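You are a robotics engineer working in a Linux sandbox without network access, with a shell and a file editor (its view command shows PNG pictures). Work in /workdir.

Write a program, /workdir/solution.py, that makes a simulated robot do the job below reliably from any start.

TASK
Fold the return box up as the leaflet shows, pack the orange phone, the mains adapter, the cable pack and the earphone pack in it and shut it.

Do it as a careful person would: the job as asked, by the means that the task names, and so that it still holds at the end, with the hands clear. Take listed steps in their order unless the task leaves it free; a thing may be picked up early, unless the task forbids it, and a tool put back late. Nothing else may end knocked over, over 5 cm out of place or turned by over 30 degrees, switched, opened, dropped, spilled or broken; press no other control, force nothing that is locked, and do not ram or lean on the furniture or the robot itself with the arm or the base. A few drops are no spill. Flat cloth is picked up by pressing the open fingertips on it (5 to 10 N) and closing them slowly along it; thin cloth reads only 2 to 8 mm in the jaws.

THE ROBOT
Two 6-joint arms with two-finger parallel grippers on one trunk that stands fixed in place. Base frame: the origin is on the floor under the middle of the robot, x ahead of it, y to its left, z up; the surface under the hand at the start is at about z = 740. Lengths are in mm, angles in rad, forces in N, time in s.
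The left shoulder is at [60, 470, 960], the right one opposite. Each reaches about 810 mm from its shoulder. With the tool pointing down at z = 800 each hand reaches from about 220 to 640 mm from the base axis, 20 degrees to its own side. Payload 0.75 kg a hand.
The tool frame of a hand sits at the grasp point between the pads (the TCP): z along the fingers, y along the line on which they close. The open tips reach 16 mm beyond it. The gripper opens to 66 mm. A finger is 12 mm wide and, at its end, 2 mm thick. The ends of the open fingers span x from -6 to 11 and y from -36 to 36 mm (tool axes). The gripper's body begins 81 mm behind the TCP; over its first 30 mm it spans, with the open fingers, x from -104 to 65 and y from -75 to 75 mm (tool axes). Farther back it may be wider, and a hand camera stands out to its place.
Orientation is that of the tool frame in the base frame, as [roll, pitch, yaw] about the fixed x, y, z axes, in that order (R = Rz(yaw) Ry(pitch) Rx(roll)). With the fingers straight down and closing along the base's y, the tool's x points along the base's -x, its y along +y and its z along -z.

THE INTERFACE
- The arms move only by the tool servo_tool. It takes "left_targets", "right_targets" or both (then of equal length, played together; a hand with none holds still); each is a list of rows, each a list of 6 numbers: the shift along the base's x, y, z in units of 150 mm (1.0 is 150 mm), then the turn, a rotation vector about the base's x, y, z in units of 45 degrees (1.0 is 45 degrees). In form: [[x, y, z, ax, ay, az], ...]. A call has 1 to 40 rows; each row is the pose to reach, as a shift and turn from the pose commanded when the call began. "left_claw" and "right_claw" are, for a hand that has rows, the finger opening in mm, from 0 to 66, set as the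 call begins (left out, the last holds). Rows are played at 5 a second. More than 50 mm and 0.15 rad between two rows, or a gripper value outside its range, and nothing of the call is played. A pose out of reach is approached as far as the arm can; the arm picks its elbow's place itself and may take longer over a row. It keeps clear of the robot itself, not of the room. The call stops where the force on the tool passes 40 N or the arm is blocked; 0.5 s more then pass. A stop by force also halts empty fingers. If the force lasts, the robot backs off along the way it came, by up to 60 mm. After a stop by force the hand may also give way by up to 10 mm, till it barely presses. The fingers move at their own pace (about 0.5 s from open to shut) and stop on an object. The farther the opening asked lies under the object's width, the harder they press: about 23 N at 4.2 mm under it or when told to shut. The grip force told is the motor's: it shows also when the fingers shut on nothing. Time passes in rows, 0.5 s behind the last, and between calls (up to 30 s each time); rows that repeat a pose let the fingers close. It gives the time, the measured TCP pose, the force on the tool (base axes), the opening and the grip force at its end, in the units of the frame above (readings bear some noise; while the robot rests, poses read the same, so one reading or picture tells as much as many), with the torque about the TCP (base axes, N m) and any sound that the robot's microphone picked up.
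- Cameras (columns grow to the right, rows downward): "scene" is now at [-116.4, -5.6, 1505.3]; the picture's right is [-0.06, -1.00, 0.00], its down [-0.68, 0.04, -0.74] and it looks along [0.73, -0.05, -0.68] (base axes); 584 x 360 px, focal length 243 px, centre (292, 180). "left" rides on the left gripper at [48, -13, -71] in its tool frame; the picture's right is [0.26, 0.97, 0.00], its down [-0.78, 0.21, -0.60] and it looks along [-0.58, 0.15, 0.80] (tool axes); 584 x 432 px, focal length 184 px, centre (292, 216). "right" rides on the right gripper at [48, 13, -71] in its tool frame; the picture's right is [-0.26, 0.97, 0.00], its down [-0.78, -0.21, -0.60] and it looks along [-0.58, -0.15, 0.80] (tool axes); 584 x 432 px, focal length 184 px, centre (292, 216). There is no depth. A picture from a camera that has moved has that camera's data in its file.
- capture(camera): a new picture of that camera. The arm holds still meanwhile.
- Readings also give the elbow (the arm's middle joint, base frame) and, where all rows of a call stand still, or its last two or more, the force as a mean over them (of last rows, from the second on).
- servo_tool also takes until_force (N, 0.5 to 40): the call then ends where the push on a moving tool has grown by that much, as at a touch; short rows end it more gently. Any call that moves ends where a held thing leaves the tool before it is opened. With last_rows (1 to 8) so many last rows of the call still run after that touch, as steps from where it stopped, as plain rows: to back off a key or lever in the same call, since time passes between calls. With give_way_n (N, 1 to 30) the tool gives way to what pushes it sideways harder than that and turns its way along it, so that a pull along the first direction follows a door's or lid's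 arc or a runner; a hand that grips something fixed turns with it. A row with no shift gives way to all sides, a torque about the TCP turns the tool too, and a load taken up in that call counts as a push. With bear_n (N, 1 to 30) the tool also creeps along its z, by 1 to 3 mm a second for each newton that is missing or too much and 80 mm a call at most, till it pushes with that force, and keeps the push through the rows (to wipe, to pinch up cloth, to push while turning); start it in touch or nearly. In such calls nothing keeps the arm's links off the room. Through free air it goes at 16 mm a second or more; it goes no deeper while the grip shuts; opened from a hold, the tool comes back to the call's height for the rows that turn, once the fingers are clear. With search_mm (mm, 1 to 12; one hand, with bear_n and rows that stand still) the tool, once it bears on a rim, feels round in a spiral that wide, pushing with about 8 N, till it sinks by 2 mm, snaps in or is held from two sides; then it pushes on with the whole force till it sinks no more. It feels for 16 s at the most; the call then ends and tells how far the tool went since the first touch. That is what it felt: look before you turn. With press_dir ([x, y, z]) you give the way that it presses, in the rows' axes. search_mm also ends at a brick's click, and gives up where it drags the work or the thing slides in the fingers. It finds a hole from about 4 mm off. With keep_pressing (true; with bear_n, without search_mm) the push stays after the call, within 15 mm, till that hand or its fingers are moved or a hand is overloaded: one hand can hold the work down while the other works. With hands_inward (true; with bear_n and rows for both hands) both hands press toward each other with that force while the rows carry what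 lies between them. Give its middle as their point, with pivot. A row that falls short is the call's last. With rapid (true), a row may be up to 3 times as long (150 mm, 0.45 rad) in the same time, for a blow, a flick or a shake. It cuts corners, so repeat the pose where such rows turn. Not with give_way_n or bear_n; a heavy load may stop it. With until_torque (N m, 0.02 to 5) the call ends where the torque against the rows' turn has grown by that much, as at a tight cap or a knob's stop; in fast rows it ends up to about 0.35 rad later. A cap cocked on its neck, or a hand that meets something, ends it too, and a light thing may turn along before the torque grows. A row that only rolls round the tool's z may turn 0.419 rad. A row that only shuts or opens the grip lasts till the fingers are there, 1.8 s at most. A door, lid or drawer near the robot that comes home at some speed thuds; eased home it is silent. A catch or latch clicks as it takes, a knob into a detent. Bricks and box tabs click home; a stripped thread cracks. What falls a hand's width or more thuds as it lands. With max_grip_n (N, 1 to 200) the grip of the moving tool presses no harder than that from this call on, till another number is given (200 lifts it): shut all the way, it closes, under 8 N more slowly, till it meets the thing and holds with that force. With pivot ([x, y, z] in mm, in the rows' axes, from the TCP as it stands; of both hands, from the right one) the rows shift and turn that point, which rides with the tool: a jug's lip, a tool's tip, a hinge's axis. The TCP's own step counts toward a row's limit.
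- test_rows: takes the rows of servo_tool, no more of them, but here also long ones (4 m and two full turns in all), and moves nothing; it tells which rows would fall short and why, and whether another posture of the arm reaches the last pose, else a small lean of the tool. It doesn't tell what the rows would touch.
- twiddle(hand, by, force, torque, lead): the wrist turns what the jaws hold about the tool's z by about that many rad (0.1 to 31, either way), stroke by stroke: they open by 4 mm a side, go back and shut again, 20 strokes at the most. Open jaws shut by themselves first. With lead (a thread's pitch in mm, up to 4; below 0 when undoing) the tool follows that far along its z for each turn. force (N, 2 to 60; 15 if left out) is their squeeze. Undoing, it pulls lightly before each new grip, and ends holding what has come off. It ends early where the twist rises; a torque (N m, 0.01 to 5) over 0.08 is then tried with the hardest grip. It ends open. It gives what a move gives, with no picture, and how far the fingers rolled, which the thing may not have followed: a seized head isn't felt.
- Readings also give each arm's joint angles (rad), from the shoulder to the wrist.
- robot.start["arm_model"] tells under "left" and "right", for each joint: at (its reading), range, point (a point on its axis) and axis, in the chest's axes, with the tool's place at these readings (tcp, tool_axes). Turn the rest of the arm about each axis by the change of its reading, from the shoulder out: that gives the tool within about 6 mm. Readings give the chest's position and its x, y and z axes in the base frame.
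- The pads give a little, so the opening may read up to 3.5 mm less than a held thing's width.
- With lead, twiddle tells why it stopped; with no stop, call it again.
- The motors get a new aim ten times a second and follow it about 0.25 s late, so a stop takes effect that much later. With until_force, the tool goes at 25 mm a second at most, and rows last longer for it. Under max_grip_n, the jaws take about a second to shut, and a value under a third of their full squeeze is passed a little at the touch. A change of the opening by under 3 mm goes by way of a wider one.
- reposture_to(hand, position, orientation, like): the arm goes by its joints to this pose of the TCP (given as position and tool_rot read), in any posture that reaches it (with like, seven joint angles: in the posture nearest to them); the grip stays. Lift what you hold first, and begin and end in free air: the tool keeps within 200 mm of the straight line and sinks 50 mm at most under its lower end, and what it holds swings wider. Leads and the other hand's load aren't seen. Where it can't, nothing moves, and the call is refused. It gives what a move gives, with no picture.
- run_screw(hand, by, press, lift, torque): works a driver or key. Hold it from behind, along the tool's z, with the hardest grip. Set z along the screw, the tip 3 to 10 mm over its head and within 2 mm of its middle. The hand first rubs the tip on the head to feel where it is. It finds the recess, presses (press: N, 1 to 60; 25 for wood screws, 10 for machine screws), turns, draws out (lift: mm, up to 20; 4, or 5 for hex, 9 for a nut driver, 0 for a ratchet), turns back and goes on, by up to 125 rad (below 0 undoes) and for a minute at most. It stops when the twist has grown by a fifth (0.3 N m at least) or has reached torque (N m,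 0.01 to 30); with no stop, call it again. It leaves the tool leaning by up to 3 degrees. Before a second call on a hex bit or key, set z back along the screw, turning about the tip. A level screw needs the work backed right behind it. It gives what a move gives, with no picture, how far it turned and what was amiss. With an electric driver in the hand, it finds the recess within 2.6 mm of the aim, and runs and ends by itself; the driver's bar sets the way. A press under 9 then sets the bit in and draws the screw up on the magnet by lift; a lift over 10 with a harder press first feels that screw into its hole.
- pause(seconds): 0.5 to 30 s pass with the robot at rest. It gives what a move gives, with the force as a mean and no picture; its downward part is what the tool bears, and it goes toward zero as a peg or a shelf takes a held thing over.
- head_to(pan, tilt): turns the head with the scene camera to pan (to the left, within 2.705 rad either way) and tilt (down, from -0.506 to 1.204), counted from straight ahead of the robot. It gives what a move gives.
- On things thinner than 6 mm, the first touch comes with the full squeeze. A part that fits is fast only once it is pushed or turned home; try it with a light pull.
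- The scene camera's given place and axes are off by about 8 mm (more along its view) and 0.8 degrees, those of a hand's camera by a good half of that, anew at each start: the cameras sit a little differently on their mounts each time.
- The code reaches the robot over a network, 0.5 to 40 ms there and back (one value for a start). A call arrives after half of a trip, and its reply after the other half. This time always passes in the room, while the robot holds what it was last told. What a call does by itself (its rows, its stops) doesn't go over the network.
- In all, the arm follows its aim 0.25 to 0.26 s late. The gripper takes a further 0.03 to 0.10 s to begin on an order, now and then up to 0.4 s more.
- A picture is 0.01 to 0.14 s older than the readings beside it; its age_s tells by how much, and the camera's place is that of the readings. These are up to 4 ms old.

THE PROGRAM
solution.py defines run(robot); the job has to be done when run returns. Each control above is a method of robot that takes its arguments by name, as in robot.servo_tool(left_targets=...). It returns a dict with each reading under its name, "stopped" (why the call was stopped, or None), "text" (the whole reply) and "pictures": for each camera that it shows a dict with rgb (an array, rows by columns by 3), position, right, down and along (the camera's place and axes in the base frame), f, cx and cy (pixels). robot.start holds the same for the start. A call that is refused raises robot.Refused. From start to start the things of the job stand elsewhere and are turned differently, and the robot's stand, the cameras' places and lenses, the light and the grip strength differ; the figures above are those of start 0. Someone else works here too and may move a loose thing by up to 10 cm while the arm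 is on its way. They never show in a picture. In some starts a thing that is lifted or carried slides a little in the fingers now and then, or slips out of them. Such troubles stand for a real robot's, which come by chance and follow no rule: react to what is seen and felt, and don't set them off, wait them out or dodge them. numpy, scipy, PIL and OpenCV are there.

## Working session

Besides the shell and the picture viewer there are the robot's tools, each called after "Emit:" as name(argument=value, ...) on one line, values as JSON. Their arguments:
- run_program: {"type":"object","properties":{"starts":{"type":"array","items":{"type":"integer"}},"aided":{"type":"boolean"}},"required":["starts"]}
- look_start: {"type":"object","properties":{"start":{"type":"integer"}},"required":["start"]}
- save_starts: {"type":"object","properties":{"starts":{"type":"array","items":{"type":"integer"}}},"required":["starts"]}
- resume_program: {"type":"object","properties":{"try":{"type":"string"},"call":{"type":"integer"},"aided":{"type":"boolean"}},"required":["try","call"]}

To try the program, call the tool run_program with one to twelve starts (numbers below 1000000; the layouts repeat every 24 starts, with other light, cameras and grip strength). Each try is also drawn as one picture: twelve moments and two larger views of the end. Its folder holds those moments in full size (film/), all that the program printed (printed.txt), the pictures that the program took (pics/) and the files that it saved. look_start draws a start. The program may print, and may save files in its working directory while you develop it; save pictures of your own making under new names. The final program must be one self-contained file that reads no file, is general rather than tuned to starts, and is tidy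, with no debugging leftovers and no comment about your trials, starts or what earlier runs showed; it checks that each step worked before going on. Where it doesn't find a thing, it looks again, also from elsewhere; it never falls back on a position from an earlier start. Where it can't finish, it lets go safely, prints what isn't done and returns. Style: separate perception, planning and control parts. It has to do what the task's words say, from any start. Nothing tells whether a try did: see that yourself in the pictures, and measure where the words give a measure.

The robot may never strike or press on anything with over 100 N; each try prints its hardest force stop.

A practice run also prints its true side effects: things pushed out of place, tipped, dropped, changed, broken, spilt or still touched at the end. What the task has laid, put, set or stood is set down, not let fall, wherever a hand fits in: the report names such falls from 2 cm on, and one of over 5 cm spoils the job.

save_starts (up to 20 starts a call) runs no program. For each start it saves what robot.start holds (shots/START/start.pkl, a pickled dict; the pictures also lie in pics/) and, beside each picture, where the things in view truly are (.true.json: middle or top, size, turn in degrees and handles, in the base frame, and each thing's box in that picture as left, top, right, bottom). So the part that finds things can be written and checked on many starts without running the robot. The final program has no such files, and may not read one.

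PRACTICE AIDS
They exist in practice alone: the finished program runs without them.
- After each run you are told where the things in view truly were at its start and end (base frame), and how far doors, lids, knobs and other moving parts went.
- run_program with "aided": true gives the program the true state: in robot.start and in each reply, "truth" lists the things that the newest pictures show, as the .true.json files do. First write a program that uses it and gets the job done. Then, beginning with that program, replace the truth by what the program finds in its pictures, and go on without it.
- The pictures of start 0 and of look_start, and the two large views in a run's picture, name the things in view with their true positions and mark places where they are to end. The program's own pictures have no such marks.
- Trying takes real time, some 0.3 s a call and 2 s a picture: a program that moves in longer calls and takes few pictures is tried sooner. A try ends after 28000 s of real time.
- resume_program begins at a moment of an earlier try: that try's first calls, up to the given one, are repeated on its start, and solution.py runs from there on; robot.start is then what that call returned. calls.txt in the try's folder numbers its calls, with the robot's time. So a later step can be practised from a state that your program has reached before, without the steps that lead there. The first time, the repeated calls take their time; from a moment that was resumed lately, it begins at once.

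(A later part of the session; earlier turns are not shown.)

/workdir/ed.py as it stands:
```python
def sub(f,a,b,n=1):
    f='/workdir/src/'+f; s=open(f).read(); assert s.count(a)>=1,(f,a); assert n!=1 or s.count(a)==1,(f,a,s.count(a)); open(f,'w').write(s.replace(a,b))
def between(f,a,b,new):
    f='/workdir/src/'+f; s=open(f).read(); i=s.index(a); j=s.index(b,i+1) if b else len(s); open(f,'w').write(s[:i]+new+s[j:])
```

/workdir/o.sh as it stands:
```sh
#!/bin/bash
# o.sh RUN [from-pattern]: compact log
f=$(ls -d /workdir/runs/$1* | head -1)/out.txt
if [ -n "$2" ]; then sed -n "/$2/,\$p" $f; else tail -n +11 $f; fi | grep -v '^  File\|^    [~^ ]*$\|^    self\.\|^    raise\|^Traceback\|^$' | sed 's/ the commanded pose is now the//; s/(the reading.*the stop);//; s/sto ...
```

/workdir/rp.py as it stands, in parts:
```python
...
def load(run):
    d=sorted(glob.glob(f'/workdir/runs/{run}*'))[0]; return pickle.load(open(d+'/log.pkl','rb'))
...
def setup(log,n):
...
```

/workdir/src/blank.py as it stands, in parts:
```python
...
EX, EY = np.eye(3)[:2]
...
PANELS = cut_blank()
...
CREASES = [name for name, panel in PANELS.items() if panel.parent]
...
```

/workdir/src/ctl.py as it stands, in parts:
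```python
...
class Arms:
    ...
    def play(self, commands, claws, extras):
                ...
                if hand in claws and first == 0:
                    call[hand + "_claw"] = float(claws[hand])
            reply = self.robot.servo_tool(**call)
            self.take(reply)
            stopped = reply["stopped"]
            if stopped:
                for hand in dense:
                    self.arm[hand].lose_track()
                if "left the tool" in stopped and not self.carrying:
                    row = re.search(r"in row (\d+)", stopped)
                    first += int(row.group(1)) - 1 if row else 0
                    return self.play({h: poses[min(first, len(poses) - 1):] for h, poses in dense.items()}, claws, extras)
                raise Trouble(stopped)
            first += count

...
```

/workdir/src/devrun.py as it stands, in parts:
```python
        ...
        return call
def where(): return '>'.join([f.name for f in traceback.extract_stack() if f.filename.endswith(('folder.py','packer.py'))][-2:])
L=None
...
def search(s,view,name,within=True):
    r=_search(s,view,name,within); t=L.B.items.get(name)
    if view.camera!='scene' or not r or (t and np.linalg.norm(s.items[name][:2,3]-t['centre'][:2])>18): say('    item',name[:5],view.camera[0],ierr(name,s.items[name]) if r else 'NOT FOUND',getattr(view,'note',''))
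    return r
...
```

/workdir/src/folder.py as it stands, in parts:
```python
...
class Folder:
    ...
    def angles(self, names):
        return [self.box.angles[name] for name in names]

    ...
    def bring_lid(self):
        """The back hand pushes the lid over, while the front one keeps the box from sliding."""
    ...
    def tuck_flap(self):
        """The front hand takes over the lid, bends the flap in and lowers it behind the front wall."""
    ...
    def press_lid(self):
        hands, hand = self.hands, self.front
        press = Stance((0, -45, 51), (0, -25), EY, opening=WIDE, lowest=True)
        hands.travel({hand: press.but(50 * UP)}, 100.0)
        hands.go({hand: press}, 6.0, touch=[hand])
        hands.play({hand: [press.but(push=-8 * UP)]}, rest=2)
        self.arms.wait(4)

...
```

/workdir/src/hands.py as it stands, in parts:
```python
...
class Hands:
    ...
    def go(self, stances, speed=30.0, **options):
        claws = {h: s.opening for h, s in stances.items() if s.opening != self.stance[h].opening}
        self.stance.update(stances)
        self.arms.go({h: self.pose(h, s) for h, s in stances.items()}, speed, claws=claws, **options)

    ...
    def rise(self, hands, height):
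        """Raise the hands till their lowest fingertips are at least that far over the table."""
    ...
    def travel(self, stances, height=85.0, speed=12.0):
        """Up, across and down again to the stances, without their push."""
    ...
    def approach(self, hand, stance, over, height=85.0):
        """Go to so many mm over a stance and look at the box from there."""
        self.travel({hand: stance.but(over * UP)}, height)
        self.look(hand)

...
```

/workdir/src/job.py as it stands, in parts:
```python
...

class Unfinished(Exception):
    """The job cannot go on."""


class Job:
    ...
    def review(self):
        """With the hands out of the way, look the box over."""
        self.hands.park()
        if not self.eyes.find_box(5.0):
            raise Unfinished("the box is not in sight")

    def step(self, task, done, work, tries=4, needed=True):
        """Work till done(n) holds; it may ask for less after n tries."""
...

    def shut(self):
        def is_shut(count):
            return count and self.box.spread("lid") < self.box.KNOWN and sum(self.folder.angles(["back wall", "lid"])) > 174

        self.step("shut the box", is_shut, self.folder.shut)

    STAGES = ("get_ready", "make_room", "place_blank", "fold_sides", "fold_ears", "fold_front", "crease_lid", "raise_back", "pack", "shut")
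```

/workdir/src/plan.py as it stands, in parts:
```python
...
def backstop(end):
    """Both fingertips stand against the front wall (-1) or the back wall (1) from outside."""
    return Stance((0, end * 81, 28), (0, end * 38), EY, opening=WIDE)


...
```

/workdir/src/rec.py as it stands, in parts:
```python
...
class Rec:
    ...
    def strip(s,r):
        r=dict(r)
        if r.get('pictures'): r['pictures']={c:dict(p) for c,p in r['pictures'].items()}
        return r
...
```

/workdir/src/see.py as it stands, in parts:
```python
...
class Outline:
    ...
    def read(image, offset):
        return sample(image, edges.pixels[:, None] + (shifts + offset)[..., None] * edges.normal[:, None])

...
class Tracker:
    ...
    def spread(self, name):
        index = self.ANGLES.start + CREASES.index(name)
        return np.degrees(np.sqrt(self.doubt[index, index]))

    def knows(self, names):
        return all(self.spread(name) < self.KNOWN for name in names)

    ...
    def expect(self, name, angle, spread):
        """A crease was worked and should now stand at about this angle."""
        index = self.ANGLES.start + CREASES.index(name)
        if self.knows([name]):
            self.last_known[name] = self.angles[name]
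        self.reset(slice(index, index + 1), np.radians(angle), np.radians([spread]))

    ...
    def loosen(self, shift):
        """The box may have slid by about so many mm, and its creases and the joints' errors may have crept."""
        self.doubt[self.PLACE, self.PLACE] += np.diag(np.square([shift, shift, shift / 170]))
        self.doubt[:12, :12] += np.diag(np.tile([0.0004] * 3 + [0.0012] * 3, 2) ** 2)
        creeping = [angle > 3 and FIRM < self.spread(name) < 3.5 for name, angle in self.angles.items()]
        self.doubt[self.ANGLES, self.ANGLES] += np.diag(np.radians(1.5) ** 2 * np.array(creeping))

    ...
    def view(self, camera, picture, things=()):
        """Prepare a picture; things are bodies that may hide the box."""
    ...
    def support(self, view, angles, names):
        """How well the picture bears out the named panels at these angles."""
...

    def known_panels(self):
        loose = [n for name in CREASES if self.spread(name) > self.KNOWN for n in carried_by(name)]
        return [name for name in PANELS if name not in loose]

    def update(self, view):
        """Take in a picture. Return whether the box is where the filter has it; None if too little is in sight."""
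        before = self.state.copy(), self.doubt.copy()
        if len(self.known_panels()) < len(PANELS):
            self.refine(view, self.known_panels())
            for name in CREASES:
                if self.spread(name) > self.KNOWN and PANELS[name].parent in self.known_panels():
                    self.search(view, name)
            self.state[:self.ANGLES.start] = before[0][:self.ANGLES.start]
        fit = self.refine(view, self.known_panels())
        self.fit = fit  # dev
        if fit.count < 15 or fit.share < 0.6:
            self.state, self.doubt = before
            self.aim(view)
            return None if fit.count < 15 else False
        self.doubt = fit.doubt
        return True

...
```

View /workdir/v/a.png

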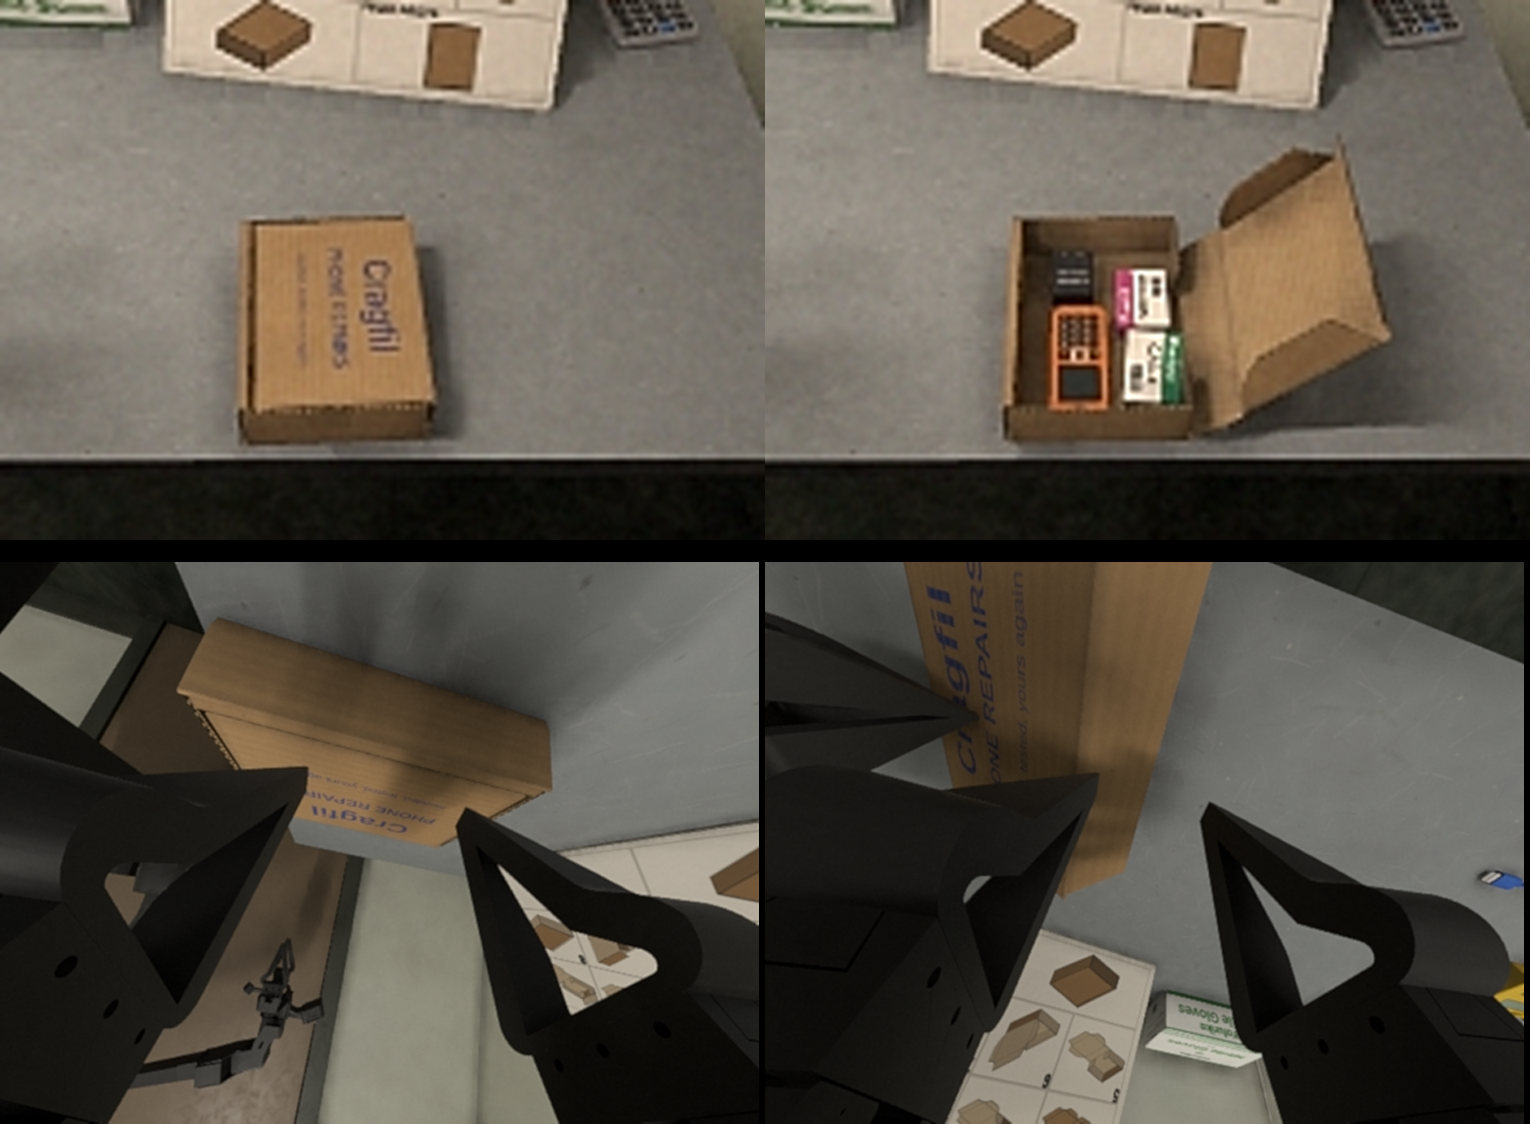

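```bash
cd /workdir && python - <<'E'
from ed import *
sub('see.py','''    def known_panels(self):''','''    def search_lid(self, view):
        """Try the back wall's and the lid's angles together; a shut lid shows few edges, but an open one many."""
        names = ["back wall", "lid"]
        tries = [(wall, slope - wall) for wall in range(35, 90, 6) for slope in np.arange(wall, wall + 94.0, 1.5)]
        best = max(tries, key=lambda pair: self.support(view, {**self.angles, **dict(zip(names, pair))}, names))
        for name, angle in zip(names, best):
            self.expect(name, angle, 4.0)

    def known_panels(self):''')
sub('see.py','''            for name in CREASES:
                if self.spread(name) > self.KNOWN and PANELS''','''            if view.camera == "scene" and min(self.spread("back wall"), self.spread("lid")) > 2 * self.KNOWN:
                self.search_lid(view)
            for name in CREASES:
                if self.spread(name) > self.KNOWN and PANELS''')
between('folder.py','    def shut(self):',None,'''    def lid_slope(self):
        return sum(self.angles(["back wall", "lid"]))

    def shut(self):
        """A lid that stays nearly down has its flap in, and only needs pressing."""
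        try:
            if self.lid_slope() < 160:
                self.bring_lid()
                self.tuck_flap()
            else:
                self.hands.travel({self.back: backstop(1).but(4 * EY)}, 120.0)
            self.press_lid()
            self.hands.go({self.back: backstop(1).but(25 * EY)})
            self.hands.rise(HANDS, 150.0)
        finally:
            self.box.expect("back wall", 75.0, 14.0)
            self.box.expect("lid", 70.0, 22.0)
            self.box.expect("flap", 80.0, 5.5)

    def inspect_lid(self):
        self.hands.approach(self.front, backstop(-1).but(-25 * EY), 60.0, 120.0)
''')
between('job.py','    def shut(self):','    STAGES','''    def shut(self):
        def work():
            self.folder.shut()
            self.review()
            self.folder.inspect_lid()

        self.step("shut the box", lambda count: self.box.knows(["back wall", "lid"]) and self.folder.lid_slope() > 175, work)

''')
E
cat > t7.py <<'E'
from rp import *
import time
log=load('077_start14')
for n in (721,763,678,585):
    e,v,lk=setup(log,n); b=e.box; b.expect('back wall',75,14); b.expect('lid',70,22); b.loosen(5); t=time.time(); r=b.update(v)
    print(n,r,b.fit.count,b.fit.share,[(round(b.angles[k]),round(b.spread(k),1),round(lk['true'].angles[k])) for k in ('back wall','lid')],time.time()-t)
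E
python t7.py; rm from.txt
cat > s.sh <<'E'
#!/bin/bash
# s.sh RUN: anomalies of all starts of a run
for d in /workdir/runs/$1*; do echo "#### $(basename $d) $(grep '^edge' $d/out.txt)"; python3 - $d/out.txt <<'P'
import sys,re
L=open(sys.argv[1]).read().split('\n'); last=None; out=[]
for l in L:
    if l.startswith('- '):
        t=l.split(' @')[0]
        if t==last: out.append('again '+l[2:])
        last=t
    elif '!!' in l or 'FAIL' in l or 'OOR' in l or 'Error' in l or 'Unfinished' in l or 'NOT FOUND' in l and ' s NOT' not in l or ('STOP' in l and ('left the tool' not in l or 'carry' in l)) or ('slid' in l and abs(float(l.split()[-1]))>8):
        out.append(re.sub(r' the commanded pose is now the|\(the reading.*?the stop\);|Trouble while trying to ','',l.strip())[:150])
    elif l.startswith('END') or l.startswith('== fold_ears') or l.startswith('== crease_lid'): out.append(l.replace('?','')[:170])
prev=None
for o in out[:int(__import__('os').environ.get('N',22))]+out[int(__import__('os').environ.get('N',22)):][-3:]:
    if o!=prev: print(' ',o)
    prev=o
P
done
E
chmod +x s.sh
```

```text
721 True 356 0.898876404494382 [(84, np.float64(0.8), 88), (95, np.float64(1.0), 93)] 1.0283422470092773
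763 True 381 0.905511811023622 [(84, np.float64(0.8), 88), (95, np.float64(1.0), 94)] 1.0833256244659424
678 True 367 0.9209809264305178 [(34, np.float64(1.6), 41), (13, np.float64(2.0), 6)] 1.0798816680908203
585 True 326 0.9785276073619632 [(36, np.float64(2.4), 42), (26, np.float64(2.3), 6)] 1.060917615890503
```

Emit:
run_program(starts=[120,105,97,112,115,111], aided=true)

```text
start 120: the program ran to its end; ended at 759 s after 569 calls; force stops 0; side effects: none; picture: runs/078_start120/film.png
truly, at the start (base frame, mm): return box middle [408.0, 26.0, 741.0], turned 165.0 degrees; orange phone middle [404.0, 377.0, 748.0], turned 114.0 degrees; return box inside top [408.0, 24.0, 743.0], turned 165.0 degrees; mains adapter middle [635.0, 276.0, 751.0], turned 11.0 degrees; cable pack middle [383.0, -351.0, 750.0], turned -24.0 degrees; earphone pack middle [629.0, -350.0, 749.0], turned 174.0 degrees; return box lid middle [359.0, -160.0, 741.0], turned to -0.0 degrees (shut 90.0, open 0.0); return box left lid wing middle [468.0, -192.0, 741.0], turned to 0.0 degrees (shut 90.0, open 0.0); return box back wall middle [383.0, -69.0, 741.0], turned to -0.0 degrees (shut 90.0, open 0.0); return box lid flap middle [337.0, -246.0, 741.0], turned to 0.0 degrees (shut 90.0, open 0.0); return box left back ear middle [503.0, -100.0, 741.0], turned to 0.0 degrees (shut 90.0, open 0.0); return box right lid wing middle [249.0, -134.0, 741.0], turned to 0.0 degrees (shut 90.0, open 0.0); return box right back ear middle [264.0, -38.0, 741.0], turned to 0.0 degrees (shut 90.0, open 0.0); return box left side middle [528.0, -5.0, 741.0], turned to 0.0 degrees (shut 90.0, open 0.0); return box right front ear middle [314.0, 154.0, 741.0],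 turned to -0.0 degrees (shut 90.0, open 0.0); return box right side middle [288.0, 57.0, 741.0], turned to 0.0 degrees (shut 90.0, open 0.0)
truly, at the end (base frame, mm): return box middle [438.0, -6.0, 742.0], turned 180.0 degrees; orange phone middle [404.0, 377.0, 748.0], turned 114.0 degrees; return box inside top [438.0, -8.0, 743.0], turned 180.0 degrees; mains adapter middle [635.0, 276.0, 751.0], turned 11.0 degrees; cable pack middle [344.0, -377.0, 750.0], turned -23.0 degrees; earphone pack middle [629.0, -350.0, 749.0], turned 174.0 degrees; return box lid flap middle [436.0, -287.0, 742.0], turned to 0.9 degrees (shut 90.0, open 0.0); return box right lid wing middle [324.0, -200.0, 742.0], turned to 0.1 degrees (shut 90.0, open 0.0); return box lid middle [437.0, -198.0, 742.0], turned to -0.1 degrees (shut 90.0, open 0.0); return box left lid wing middle [550.0, -202.0, 742.0], turned to 0.2 degrees (shut 90.0, open 0.0); return box wall top middle [439.0, 98.0, 784.0], turned to 39.3 degrees (shut 90.0, open 0.0); return box right back ear middle [364.0, -76.0, 768.0], turned to 89.3 degrees (shut 90.0, open 0.0); return box back wall middle [438.0, -105.0, 742.0], turned to 0.1 degrees (shut 90.0, open 0.0); return box inner wall middle [439.0, 75.0, 794.0], turned to 71.0 degrees (shut 90.0, open 0.0); return box left back ear middle [512.0, -77.0, 768.0], turned to 90.5 degrees (shut 90.0, open 0.0)
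truly, parts that move: return box lid turns from 90 (shut) to 0 (open) degrees: -0 at the start, -0.4 to 1.7 on the way, -0.1 at the end; return box left lid wing turns from 90 (shut) to 0 (open) degrees: 0 at the start, 0 to 0.2 on the way, 0.2 at the end; return box back wall turns from 90 (shut) to 0 (open) degrees: -0 at the start, -1.2 to 7.3 on the way, 0.1 at the end; return box lid flap turns from 90 (shut) to 0 (open) degrees: 0 at the start, 0 to 0.9 on the way, 0.9 at the end; return box left back ear turns from 90 (shut) to 0 (open) degrees: 0 at the start, -25.4 to 157.2 on the way, 90.5 at the end; return box right lid wing turns from 90 (shut) to 0 (open) degrees: 0 at the start, 0 to 0.1 on the way, 0.1 at the end; return box right back ear turns from 90 (shut) to 0 (open) degrees: 0 at the start, -27.6 to 155.3 on the way, 89.3 at the end; return box left side turns from 90 (shut) to 0 (open) degrees: 0 at the start, 0 to 145.5 on the way, 89.3 at the end

start 105: the program ran to its end; ended at 799 s after 590 calls; force stops 2, the hardest at 41 N; side effects: none; picture: runs/078_start105/film.png
truly, at the start (base frame, mm): return box middle [463.0, -105.0, 741.0], turned 2.0 degrees; orange phone middle [497.0, 301.0, 748.0], turned 38.0 degrees; return box inside top [463.0, -103.0, 743.0], turned 2.0 degrees; mains adapter middle [315.0, 342.0, 751.0], turned 132.0 degrees; cable pack middle [650.0, -376.0, 750.0], turned 33.0 degrees; earphone pack middle [321.0, -376.0, 749.0], turned -45.0 degrees; return box left lid wing middle [343.0, 87.0, 741.0], turned to 0.0 degrees (shut 90.0, open 0.0); return box left back ear middle [336.0, -11.0, 741.0], turned to 0.0 degrees (shut 90.0, open 0.0); return box lid middle [456.0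, 88.0, 741.0], turned to 0.0 degrees (shut 90.0, open 0.0); return box lid flap middle [453.0, 177.0, 741.0], turned to 0.0 degrees (shut 90.0, open 0.0); return box back wall middle [460.0, -6.0, 741.0], turned to -0.0 degrees (shut 90.0, open 0.0); return box left side middle [340.0, -109.0, 741.0], turned to 0.0 degrees (shut 90.0, open 0.0); return box right lid wing middle [569.0, 95.0, 741.0], turned to 0.0 degrees (shut 90.0, open 0.0); return box left front ear middle [343.0, -209.0, 741.0], turned to -0.0 degrees (shut 90.0, open 0.0); return box wall top middle [468.0, -231.0, 741.0], turned to -0.0 degrees (shut 90.0, open 0.0); return box right back ear middle [583.0, -2.0, 741.0], turned to 0.0 degrees (shut 90.0, open 0.0)
truly, at the end (base frame, mm): return box middle [394.0, 29.0, 742.0], turned 4.0 degrees; return box inside top [393.0, 30.0, 743.0], turned 4.0 degrees; cable pack middle [650.0, -376.0, 750.0], turned 33.0 degrees; earphone pack middle [321.0, -376.0, 749.0], turned -45.0 degrees; return box lid middle [381.0, 221.0, 742.0], turned to -0.0 degrees (shut 90.0, open 0.0); return box right lid wing middle [493.0, 231.0, 742.0], turned to 0.2 degrees (shut 90.0, open 0.0); return box back wall middle [387.0, 127.0, 742.0], turned to -0.0 degrees (shut 90.0, open 0.0); return box left back ear middle [315.0, 94.0, 768.0], turned to 89.8 degrees (shut 90.0, open 0.0); return box right back ear middle [462.0, 105.0, 768.0], turned to 88.8 degrees (shut 90.0, open 0.0); return box wall top middle [401.0, -79.0, 781.0], turned to 36.1 degrees (shut 90.0, open 0.0); return box inner wall middle [399.0, -58.0, 796.0], turned to 67.4 degrees (shut 90.0, open 0.0); return box front wall middle [400.0, -62.0, 760.0], turned to 47.0 degrees (shut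 90.0, open 0.0); return box left front ear middle [327.0, -49.0, 768.0], turned to 84.5 degrees (shut 90.0, open 0.0)
truly, parts that move: return box left lid wing turns from 90 (shut) to 0 (open) degrees: 0 at the start, 0 to 0.1 on the way, 0.1 at the end; return box left back ear turns from 90 (shut) to 0 (open) degrees: 0 at the start, -31.3 to 156 on the way, 89.8 at the end; return box lid turns from 90 (shut) to 0 (open) degrees: 0 at the start, -0.2 to 0.1 on the way, -0 at the end; return box lid flap turns from 90 (shut) to 0 (open) degrees: 0 at the start, 0 to 0.2 on the way, 0.2 at the end; return box back wall turns from 90 (shut) to 0 (open) degrees: -0 at the start, -0.3 to 2.3 on the way, -0 at the end; return box left side turns from 90 (shut) to 0 (open) degrees: 0 at the start, 0 to 147.7 on the way, 85.6 at the end; return box right lid wing turns from 90 (shut) to 0 (open) degrees: 0 at the start, 0 to 0.2 on the way, 0.2 at the end; return box left front ear turns from 90 (shut) to 0 (open) degrees: -0 at the start, -31.3 to 148.2 on the way, 84.5 at the end

start 97: the program ran to its end; ended at 808 s after 557 calls; force stops 0; side effects: none; picture: runs/078_start97/film.png
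truly, at the start (base frame, mm): return box middle [438.0, -87.0, 741.0], turned -173.0 degrees; orange phone middle [667.0, 241.0, 748.0], turned -141.0 degrees; return box inside top [438.0, -89.0, 743.0], turned -173.0 degrees; mains adapter middle [539.0, 178.0, 751.0], turned -147.0 degrees; cable pack middle [467.0, -457.0, 750.0], turned 149.0 degrees; earphone pack middle [649.0, -421.0, 749.0], turned -70.0 degrees; black plug middle [355.0, 625.0, 745.0], turned 0.0 degrees; return box right back ear middle [328.0, -200.0, 741.0], turned to 0.0 degrees (shut 90.0, open 0.0); return box right lid wing middle [351.0, -295.0, 741.0], turned to 0.0 degrees (shut 90.0, open 0.0); blue plug middle [400.0, 428.0, 744.0], turned 0.0 degrees; white plug middle [310.0, 413.0, 744.0], turned 0.0 degrees; return box back wall middle [450.0, -185.0, 741.0], turned to -0.0 degrees (shut 90.0, open 0.0); return box lid middle [463.0, -277.0, 741.0], turned to 0.0 degrees (shut 90.0, open 0.0); return box right side middle [315.0, -103.0, 741.0], turned to 0.0 degrees (shut 90.0, open 0.0); return box lid flap middle [474.0, -366.0, 741.0], turned to 0.0 degrees (shut 90.0, open 0.0); return box left lid wing middle [575.0, -266.0, 741.0], turned to 0.0 degrees (shut 90.0, open 0.0)
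truly, at the end (base frame, mm): cable pack middle [467.0, -457.0, 750.0], turned 149.0 degrees; earphone pack middle [649.0, -421.0, 749.0], turned -70.0 degrees; return box lid flap middle [417.0, -163.0, 742.0], turned to 0.2 degrees (shut 90.0, open 0.0); return box right lid wing middle [326.0, -77.0, 760.0], turned to 100.8 degrees (shut 90.0, open 0.0); return box lid middle [417.0, -74.0, 742.0], turned to -0.0 degrees (shut 90.0, open 0.0)
truly, parts that move: return box right back ear turns from 90 (shut) to 0 (open) degrees: 0 at the start, -29.2 to 154.1 on the way, 88.4 at the end; return box right lid wing turns from 90 (shut) to 0 (open) degrees: 0 at the start, 0 to 172 on the way, 100.8 at the end; return box back wall turns from 90 (shut) to 0 (open) degrees: -0 at the start, -0.4 to 1.9 on the way, 0 at the end; return box lid turns from 90 (shut) to 0 (open) degrees: 0 at the start, -0.2 to 0.2 on the way, -0 at the end; return box right side turns from 90 (shut) to 0 (open) degrees: 0 at the start, 0 to 147.2 on the way, 88.7 at the end; return box lid flap turns from 90 (shut) to 0 (open) degrees: 0 at the start, 0 to 0.2 on the way, 0.2 at the end; return box left lid wing turns from 90 (shut) to 0 (open) degrees: 0 at the start, 0 to 85.6 on the way, 46.7 at the end; return box inner wall turns from 90 (shut) to 0 (open) degrees: -0 at the start, -0 to 107.6 on the way, 99.1 at the end

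start 112: the program ran to its end; ended at 811 s after 568 calls; force stops 0; side effects: none; picture: runs/078_start112/film.png
truly, at the start (base frame, mm): return box middle [431.0, -62.0, 741.0], turned -168.0 degrees; orange phone middle [480.0, 218.0, 748.0], turned 98.0 degrees; return box inside top [431.0, -64.0, 743.0], turned -168.0 degrees; mains adapter middle [717.0, 221.0, 751.0], turned 128.0 degrees; cable pack middle [409.0, -435.0, 750.0], turned -44.0 degrees; earphone pack middle [313.0, -386.0, 749.0], turned 146.0 degrees; return box inner wall middle [398.0, 89.0, 741.0], turned to -0.0 degrees (shut 90.0, open 0.0); return box wall top middle [404.0, 62.0, 741.0], turned to -0.0 degrees (shut 90.0, open 0.0); return box front wall middle [410.0, 35.0, 741.0], turned to -0.0 degrees (shut 90.0, open 0.0); return box right front ear middle [289.0, 9.0, 741.0], turned to -0.0 degrees (shut 90.0, open 0.0); return box lid flap middle [491.0, -337.0, 741.0], turned to 0.0 degrees (shut 90.0, open 0.0); return box lid middle [472.0, -250.0, 741.0], turned to 0.0 degrees (shut 90.0, open 0.0); return box right side middle [310.0, -88.0, 741.0], turned to 0.0 degrees (shut 90.0, open 0.0); return box right lid wing middle [362.0, -277.0, 741.0], turned to 0.0 degrees (shut 90.0, open 0.0); return box left front ear middle [530.0, 62.0, 741.0], turned to -0.0 degrees (shut 90.0, open 0.0); return box left lid wing middle [583.0, -229.0, 741.0], turned to 0.0 degrees (shut 90.0, open 0.0)
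truly, at the end (base frame, mm): cable pack middle [409.0, -435.0, 750.0], turned -44.0 degrees; earphone pack middle [313.0, -386.0, 749.0], turned 146.0 degrees; return box lid flap middle [416.0, -162.0, 742.0], turned to 0.2 degrees (shut 90.0, open 0.0); return box right lid wing middle [325.0, -76.0, 760.0], turned to 100.7 degrees (shut 90.0, open 0.0); return box lid middle [416.0, -73.0, 741.0], turned to 0.0 degrees (shut 90.0, open 0.0)
truly, parts that move: return box inner wall turns from 90 (shut) to 0 (open) degrees: -0 at the start, -0 to 109.3 on the way, 98.1 at the end; return box wall top turns from 90 (shut) to 0 (open) degrees: -0 at the start, -0 to 97.1 on the way, 81 at the end; return box front wall turns from 90 (shut) to 0 (open) degrees: -0 at the start, -0.1 to 91.8 on the way, 89.5 at the end; return box right front ear turns from 90 (shut) to 0 (open) degrees: -0 at the start, -27.9 to 148.3 on the way, 89.6 at the end; return box lid flap turns from 90 (shut) to 0 (open) degrees: 0 at the start, 0 to 0.2 on the way, 0.2 at the end; return box lid turns from 90 (shut) to 0 (open) degrees: 0 at the start, -0.2 to 0.1 on the way, 0 at the end; return box right side turns from 90 (shut) to 0 (open) degrees: 0 at the start, 0 to 146.8 on the way, 88.8 at the end; return box right lid wing turns from 90 (shut) to 0 (open) degrees: 0 at the start, 0 to 172 on the way, 100.7 at the end

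start 115: the program ran to its end; ended at 1385 s after 910 calls; force stops 1, the hardest at 40 N; side effects: none; picture: runs/078_start115/film.png
truly, at the start (base frame, mm): return box middle [325.0, 61.0, 741.0], turned 173.0 degrees; orange phone middle [591.0, 261.0, 748.0], turned -160.0 degrees; return box inside top [325.0, 59.0, 743.0], turned 173.0 degrees; mains adapter middle [424.0, 353.0, 751.0], turned -64.0 degrees; cable pack middle [494.0, -326.0, 750.0], turned -177.0 degrees; earphone pack middle [362.0, -357.0, 749.0], turned -104.0 degrees; return box lid middle [301.0, -130.0, 741.0], turned to 0.0 degrees (shut 90.0, open 0.0); return box back wall middle [313.0, -37.0, 741.0], turned to -0.0 degrees (shut 90.0, open 0.0); return box left lid wing middle [413.0, -147.0, 741.0], turned to 0.0 degrees (shut 90.0, open 0.0); return box left back ear middle [436.0, -52.0, 741.0], turned to 0.0 degrees (shut 90.0, open 0.0); return box lid flap middle [290.0, -218.0, 741.0], turned to 0.0 degrees (shut 90.0, open 0.0); return box right lid wing middle [189.0, -119.0, 741.0], turned to 0.0 degrees (shut 90.0, open 0.0); return box front wall middle [338.0, 159.0, 741.0], turned to -0.0 degrees (shut 90.0, open 0.0); return box wall top middle [341.0, 187.0, 741.0], turned to -0.0 degrees (shut 90.0, open 0.0); return box inner wall middle [345.0, 214.0, 741.0], turned to -0.0 degrees (shut 90.0, open 0.0); return box right back ear middle [191.0, -21.0, 741.0], turned to 0.0 degrees (shut 90.0, open 0.0)
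truly, at the end (base frame, mm): return box middle [402.0, 97.0, 741.0], turned 140.0 degrees; return box right side middle [328.0, 161.0, 766.0], turned to 91.6 degrees (shut 90.0, open 0.0); return box wall top middle [448.0, 151.0, 791.0], turned to 81.9 degrees (shut 90.0, open 0.0); return box front wall middle [451.0, 154.0, 766.0], turned to 89.5 degrees (shut 90.0, open 0.0); return box inner wall middle [446.0, 148.0, 767.0], turned to 97.1 degrees (shut 90.0, open 0.0); return box lid flap middle [359.0, 46.0, 918.0], turned to 77.0 degrees (shut 90.0, open 0.0); return box lid middle [340.0, 24.0, 848.0], turned to 46.4 degrees (shut 90.0, open 0.0)
truly, parts that move: return box lid turns from 90 (shut) to 0 (open) degrees: 0 at the start, -0.3 to 80.3 on the way, 46.4 at the end; return box back wall turns from 90 (shut) to 0 (open) degrees: -0 at the start, -0.6 to 90.5 on the way, 50.9 at the end; return box left lid wing turns from 90 (shut) to 0 (open) degrees: 0 at the start, 0 to 172 on the way, 97.1 at the end; return box left back ear turns from 90 (shut) to 0 (open) degrees: 0 at the start, -26.7 to 157.8 on the way, 91.2 at the end; return box lid flap turns from 90 (shut) to 0 (open) degrees: 0 at the start, 0 to 145.7 on the way, 77 at the end; return box right lid wing turns from 90 (shut) to 0 (open) degrees: 0 at the start, 0 to 172 on the way, 98.3 at the end; return box front wall turns from 90 (shut) to 0 (open) degrees: -0 at the start, -0.1 to 91.7 on the way, 89.5 at the end; return box wall top turns from 90 (shut) to 0 (open) degrees: -0 at the start, -0 to 94.6 on the way, 81.9 at the end

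start 111: the program ran to its end; ended at 678 s after 505 calls; force stops 2, the hardest at 40 N; side effects: none; picture: runs/078_start111/film.png
truly, at the start (base frame, mm): return box middle [398.0, -25.0, 741.0], turned 9.0 degrees; orange phone middle [464.0, 307.0, 748.0], turned -92.0 degrees; return box inside top [397.0, -23.0, 743.0], turned 9.0 degrees; mains adapter middle [344.0, 356.0, 751.0], turned 96.0 degrees; cable pack middle [437.0, -404.0, 750.0], turned -6.0 degrees; earphone pack middle [316.0, -311.0, 749.0], turned 17.0 degrees; return box back wall middle [383.0, 72.0, 741.0], turned to -0.0 degrees (shut 90.0, open 0.0); return box lid middle [368.0, 165.0, 741.0], turned to 0.0 degrees (shut 90.0, open 0.0); return box left back ear middle [261.0, 53.0, 741.0], turned to 0.0 degrees (shut 90.0, open 0.0); return box left lid wing middle [256.0, 151.0, 741.0], turned to 0.0 degrees (shut 90.0, open 0.0); return box left front ear middle [291.0, -143.0, 741.0], turned to -0.0 degrees (shut 90.0, open 0.0); return box lid flap middle [355.0, 253.0, 741.0], turned to 0.0 degrees (shut 90.0, open 0.0); return box left side middle [276.0, -44.0, 741.0], turned to 0.0 degrees (shut 90.0, open 0.0); return box right lid wing middle [480.0, 185.0, 741.0], turned to 0.0 degrees (shut 90.0, open 0.0); return box right back ear middle [505.0, 91.0, 741.0], turned to 0.0 degrees (shut 90.0, open 0.0); return box front wall middle [413.0, -123.0, 741.0], turned to -0.0 degrees (shut 90.0, open 0.0)
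truly, at the end (base frame, mm): return box middle [417.0, 4.0, 741.0], turned 4.0 degrees; return box inside top [417.0, 6.0, 743.0], turned 4.0 degrees; cable pack middle [437.0, -404.0, 750.0], turned -6.0 degrees; earphone pack middle [316.0, -311.0, 749.0], turned 17.0 degrees; return box lid middle [405.0, 196.0, 742.0], turned to -0.0 degrees (shut 90.0, open 0.0); return box right lid wing middle [518.0, 207.0, 742.0], turned to 0.3 degrees (shut 90.0, open 0.0); return box wall top middle [424.0, -100.0, 784.0], turned to 31.3 degrees (shut 90.0, open 0.0); return box inner wall middle [423.0, -79.0, 800.0], turned to 64.7 degrees (shut 90.0, open 0.0); return box left front ear middle [350.0, -74.0, 769.0], turned to 84.5 degrees (shut 90.0, open 0.0); return box left back ear middle [338.0, 77.0, 768.0], turned to 76.1 degrees (shut 90.0, open 0.0); return box back wall middle [411.0, 103.0, 742.0], turned to 0.0 degrees (shut 90.0, open 0.0); return box front wall middle [423.0, -85.0, 761.0], turned to 52.6 degrees (shut 90.0, open 0.0); return box right back ear middle [487.0, 88.0, 768.0], turned to 73.1 degrees (shut 90.0, open 0.0)
truly, parts that move: return box back wall turns from 90 (shut) to 0 (open) degrees: -0 at the start, -1.7 to 1.6 on the way, 0 at the end; return box lid turns from 90 (shut) to 0 (open) degrees: 0 at the start, -0.7 to 0.1 on the way, -0 at the end; return box left back ear turns from 90 (shut) to 0 (open) degrees: 0 at the start, -27.9 to 151.2 on the way, 76.1 at the end; return box left lid wing turns from 90 (shut) to 0 (open) degrees: 0 at the start, 0 to 0.2 on the way, 0.1 at the end; return box left front ear turns from 90 (shut) to 0 (open) degrees: -0 at the start, -27.9 to 147.2 on the way, 84.5 at the end; return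 box lid flap turns from 90 (shut) to 0 (open) degrees: 0 at the start, 0 to 1 on the way, 1 at the end; return box left side turns from 90 (shut) to 0 (open) degrees: 0 at the start, 0 to 146.7 on the way, 84.7 at the end; return box right lid wing turns from 90 (shut) to 0 (open) degrees: 0 at the start, 0 to 0.5 on the way, 0.3 at the end
```

```bash
cd /workdir; ./s.sh 078
```

```text
#### 078_start105 edge 256 home 392.0 lid 410.0
  again make room for the blank @43
  item mains l NOT FOUND [0.69, 0.43]
  item mains l NOT FOUND [0.69]
  !! make room for the blank: the mains adapter is not where it was
  again make room for the blank @51
  item mains l NOT FOUND [0.68]
  item mains l NOT FOUND [0.7]
  !! make room for the blank: the mains adapter is not where it was
  again make room for the blank @59
  item mains l NOT FOUND [0.7, 0.45]
  !! make room for the blank: the mains adapter is not where it was
  again make room for the blank @68
  item mains l NOT FOUND [0.69]
  !! make room for the blank: the mains adapter is not where it was
  !! Not in sight: mains adapter
  == fold_ears call 299 clock 448 [405 -11 1.8] NS86 NFE84 NBE90 FS85 FFE86 FBE89
  again lock the front wall @427
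  !475 STOP stopped in row 1 (right hand): the force on the tool passed its limit at 41 N (the reading fold_front>lock_front
  !! lock the front wall: stopped in row 1 (right hand): the force on the tool passed its limit at 41 N  measured one
  again lock the front wall @483
  job.Unfinished: could not lock the front wall
  END [394 29 4.0] FW47 WT36 IW67 NS86 NFE84 NBE90 FS85 FFE86 FBE89
  END ora[-116.  348.    6.] mai[ 57. 330.  10.] cab[-227. -422.    8.] ear[ 101. -399.    8.]
#### 078_start111 edge 220 home 398.0 lid 398.0
  == fold_ears call 248 clock 374 [410 14 1.1] NS85 NFE84 NBE87 FS85 FFE86 FBE91
  again lock the front wall @360
  !403 STOP stopped in row 1 (right hand): the force on the tool passed its limit at 40 N (the reading fold_front>lock_front
  !! lock the front wall: stopped in row 1 (right hand): the force on the tool passed its limit at 40 N  measured one
  again lock the front wall @411
  !! lock the front wall: the inner wall does not come in
  again lock the front wall @469
  !496 STOP stopped in row 1 (right hand): the force on the tool passed its limit at 40 N (the reading fold_front>lock_front
  !! lock the front wall: stopped in row 1 (right hand): the force on the tool passed its limit at 40 N  measured one
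  raise Unfinished(f"could not {task}")
  job.Unfinished: could not lock the front wall
  END [417 4 3.6] FW53 WT31 IW65 flap1 NS85 NFE84 NBE76 FS85 FFE86 FBE73
  END ora[-129.  364.    6.] mai[ 51. 356.  10.] cab[   6. -409.    8.] ear[ 121. -308.    8.]
#### 078_start112 edge 249 home 416.0 lid 402.0
  !35 STOP stopped in row 8 (left hand): the held thing left the tool;  carry>move
  !! make room for the blank: stopped in row 8 (left hand): the held thing left the tool; measured one
  again make room for the blank @43
  == fold_ears call 280 clock 419 [430 -4 175.5] NS85 NFE85 NBE89 FS84 FFE87 FBE90
  !! crease the far wing: the far wing is not seen to lift
  again crease the far wing @477
  !! crease the far wing: the far wing is not seen to lift
  again crease the far wing @499
  !! crease the far wing: the far wing is not seen to lift
  again crease the far wing @522
  !! crease the far wing: the far wing is not seen to lift
  again crease the far wing @545
  !! crease the far wing: the far wing is not seen to lift
  raise Unfinished(f"could not {task}")
  job.Unfinished: could not crease the far wing
  END [417 119 179.4] FW90 WT81 IW98 NS89 NFE90 NBE88 nw101 FS89 FFE90 FBE90 fw16
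  END ora[-105. -189.    6.] mai[-299. -105.   10.] cab[  3. 554.   8.] ear[ 99. 506.   8.]
#### 078_start115 edge 221 home 398.0 lid 384.0
  again make room for the blank @42
  == fold_ears call 284 clock 429 [405 -1 177.7] NS85 NFE85 NBE89 FS85 FFE86 FBE91
  !! crease the far wing: the far wing is not seen to lift
  again crease the far wing @520
  == crease_lid call 609 clock 886 [399 130 179.7] FW90 WT81 IW98 flap70 NS89 NFE90 NBE89 nw101 FS89 FFE90 FBE91 fw101
  !781 STOP stopped in row 13 (left hand): the arm was blocked; measured shut>press_lid
  !! shut the box: stopped in row 13 (left hand): the arm was blocked; measured one
  789s 337/0.56 FAIL e6,-26,17.0 BW51:83~14 lid44:63~22 flap66:80~6
  again shut the box @789
  !825 STOP stopped in row 13 (left hand): the arm was blocked; measured shut>press_lid
  !! shut the box: stopped in row 13 (left hand): the arm was blocked; measured one
  again shut the box @833
  !855 OOR r as the arm can: row 1 (row 1: the arm can't take that pose from this posture; short by 18.0 mm and 0.07 rad) shut>tuck_flap
  !868 STOP stopped in row 12 (left hand): the arm was blocked; measured shut>press_lid
  !! shut the box: stopped in row 12 (left hand): the arm was blocked; measured one
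  again shut the box @876
  !901 STOP stopped in row 3 (right hand): the force on the tool passed its limit at 40 N (the reading shut>tuck_flap
  !! shut the box: stopped in row 3 (right hand): the force on the tool passed its limit at 40 N  measured one
  raise Unfinished(f"could not {task}")
  job.Unfinished: could not shut the box
  END [402 97 139.7] FW90 WT82 IW97 BW51 lid46 flap77 NS92 NFE90 NBE89 nw98 FS92 FFE90 FBE91 fw97
  END ora[ 42. -24.  10.] mai[-57. -11.  12.] cab[62. 27. 12.] ear[-37.  49.  10.]
#### 078_start120 edge 245 home 412.0 lid 400.0
  !! fold up the far side: the far side is not seen to lift
  again fold up the far side @144
  == fold_ears call 278 clock 418 [425 -10 178.6] NS85 NFE84 NBE90 FS85 FFE87 FBE91
  again lock the front wall @384
  !! lock the front wall: the inner wall does not come in
  again lock the front wall @443
  !! lock the front wall: the inner wall does not come in
  again lock the front wall @505
  !! lock the front wall: the inner wall does not come in
  raise Unfinished(f"could not {task}")
  job.Unfinished: could not lock the front wall
  END [438 -6 179.6] FW86 WT39 IW106 flap1 NS89 NFE89 NBE89 FS89 FFE86 FBE91
  END ora[  37. -383.    6.] mai[-195. -284.   10.] cab[ 91. 372.   8.] ear[-194.  343.    8.]
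#### 078_start97 edge 252 home 418.0 lid 406.0
  == fold_ears call 243 clock 376 [431 -8 179.3] NS85 NFE85 NBE89 FS85 FFE86 FBE91
  !! crease the far wing: the far wing is not seen to lift
  again crease the far wing @453
  !! crease the far wing: the far wing is not seen to lift
  again crease the far wing @493
  !! crease the far wing: the far wing is not seen to lift
  again crease the far wing @514
  !! crease the far wing: the far wing is not seen to lift
  again crease the far wing @535
  !! crease the far wing: the far wing is not seen to lift
  raise Unfinished(f"could not {task}")
  job.Unfinished: could not crease the far wing
  END [417 118 180.0] FW90 WT80 IW99 NS89 NFE90 NBE88 nw101 FS89 FFE90 FBE90 fw47
  END ora[-250. -123.    6.] mai[-128. -148.   10.] cab[-50. 575.   8.] ear[-232.  539.    8.]
```

```bash
cd /workdir; for r in 120 105 111; do ./o.sh 078_start$r "lock the front" | cut -c1-120 | head -14; done
```

```text
- lock the front wall @278
  292l 27/1.00 e-4,-2,-0.1 lift_edge
  310l 28/0.96 e-3,-2,-0.0 WT29:26~3 IW3:6~3 lift_edge
  331l 95/0.99 e-4,-3,-0.2 FW48:49 fold_front
  384s 239/0.98 e-3,-3,-0.4 FW53?:56 WT53:33~5 IW63?:45~25 FFE86?:96 
- lock the front wall @384
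  397l 54/1.00 e-5,-1,-0.4 fold_front
  !! lock the front wall: the inner wall does not come in
  443s 277/0.99 e-5,-1,-0.3 WT47:42~4 IW64?:65~3 FFE86?:101 
- lock the front wall @443
  455l 82/0.95 e-5,-2,-0.3 fold_front
  !! lock the front wall: the inner wall does not come in
  505s 280/0.98 e-4,-2,-0.3 WT44:40~4 
- lock the front wall @505
- lock the front wall @315
  330r 27/0.96 e5,4,0.2 FBE89:87 lift_edge
  348r 27/0.96 e5,3,0.0 WT27:29~3 IW6:4~3 lift_edge
  371r 120/0.98 e6,5,0.4 FW48:48 fold_front
  !405 STOP row 1 (right hand): the held thing left the tool; fold_front>lock_front
  !408 STOP row 1 (right hand): the held thing left the tool; fold_front>lock_front
  !410 STOP row 1 (right hand): the held thing left the tool; fold_front>lock_front
  427s 252/0.94 e9,4,0.3 FW53?:51 WT49:35~6 IW64:45~25 NBE90?:86 
- lock the front wall @427
  441r 76/1.00 e7,5,0.3 fold_front
  !475 STOP row 1 (right hand): the force on the tool passed its limit at 41 N (the reading fold_front>lock_front
  !! lock the front wall: row 1 (right hand): the force on the tool passed its limit at 41 N  measured one
  483s 276/0.98 e7,0,0.3 WT26:36~4 IW65?:67~3 FFE86?:93 
- lock the front wall @483
- lock the front wall @248
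  262r 28/1.00 e1,-3,0.1 lift_edge
  280r 28/0.96 e2,-3,-0.2 WT30:29~3 IW3:4~3 lift_edge
  303r 118/0.97 e2,-1,0.0 FW47:48 fold_front
  !338 STOP row 1 (right hand): the held thing left the tool; fold_front>lock_front
  !341 STOP row 1 (right hand): the held thing left the tool; fold_front>lock_front
  !344 STOP row 1 (right hand): the held thing left the tool; fold_front>lock_front
  360s 245/0.94 e4,-2,0.3 FW53?:52 WT50:35~6 IW64?:45~25 FS85?:90 
- lock the front wall @360
  372r 75/1.00 e2,-2,-0.0 fold_front
  !403 STOP row 1 (right hand): the force on the tool passed its limit at 40 N (the reading fold_front>lock_front
  !! lock the front wall: row 1 (right hand): the force on the tool passed its limit at 40 N  measured one
  411s 250/0.93 e4,-5,0.3 WT47:34~5 IW64?:24~25 NFE84?:82~3 FFE86?:95 
- lock the front wall @411
```

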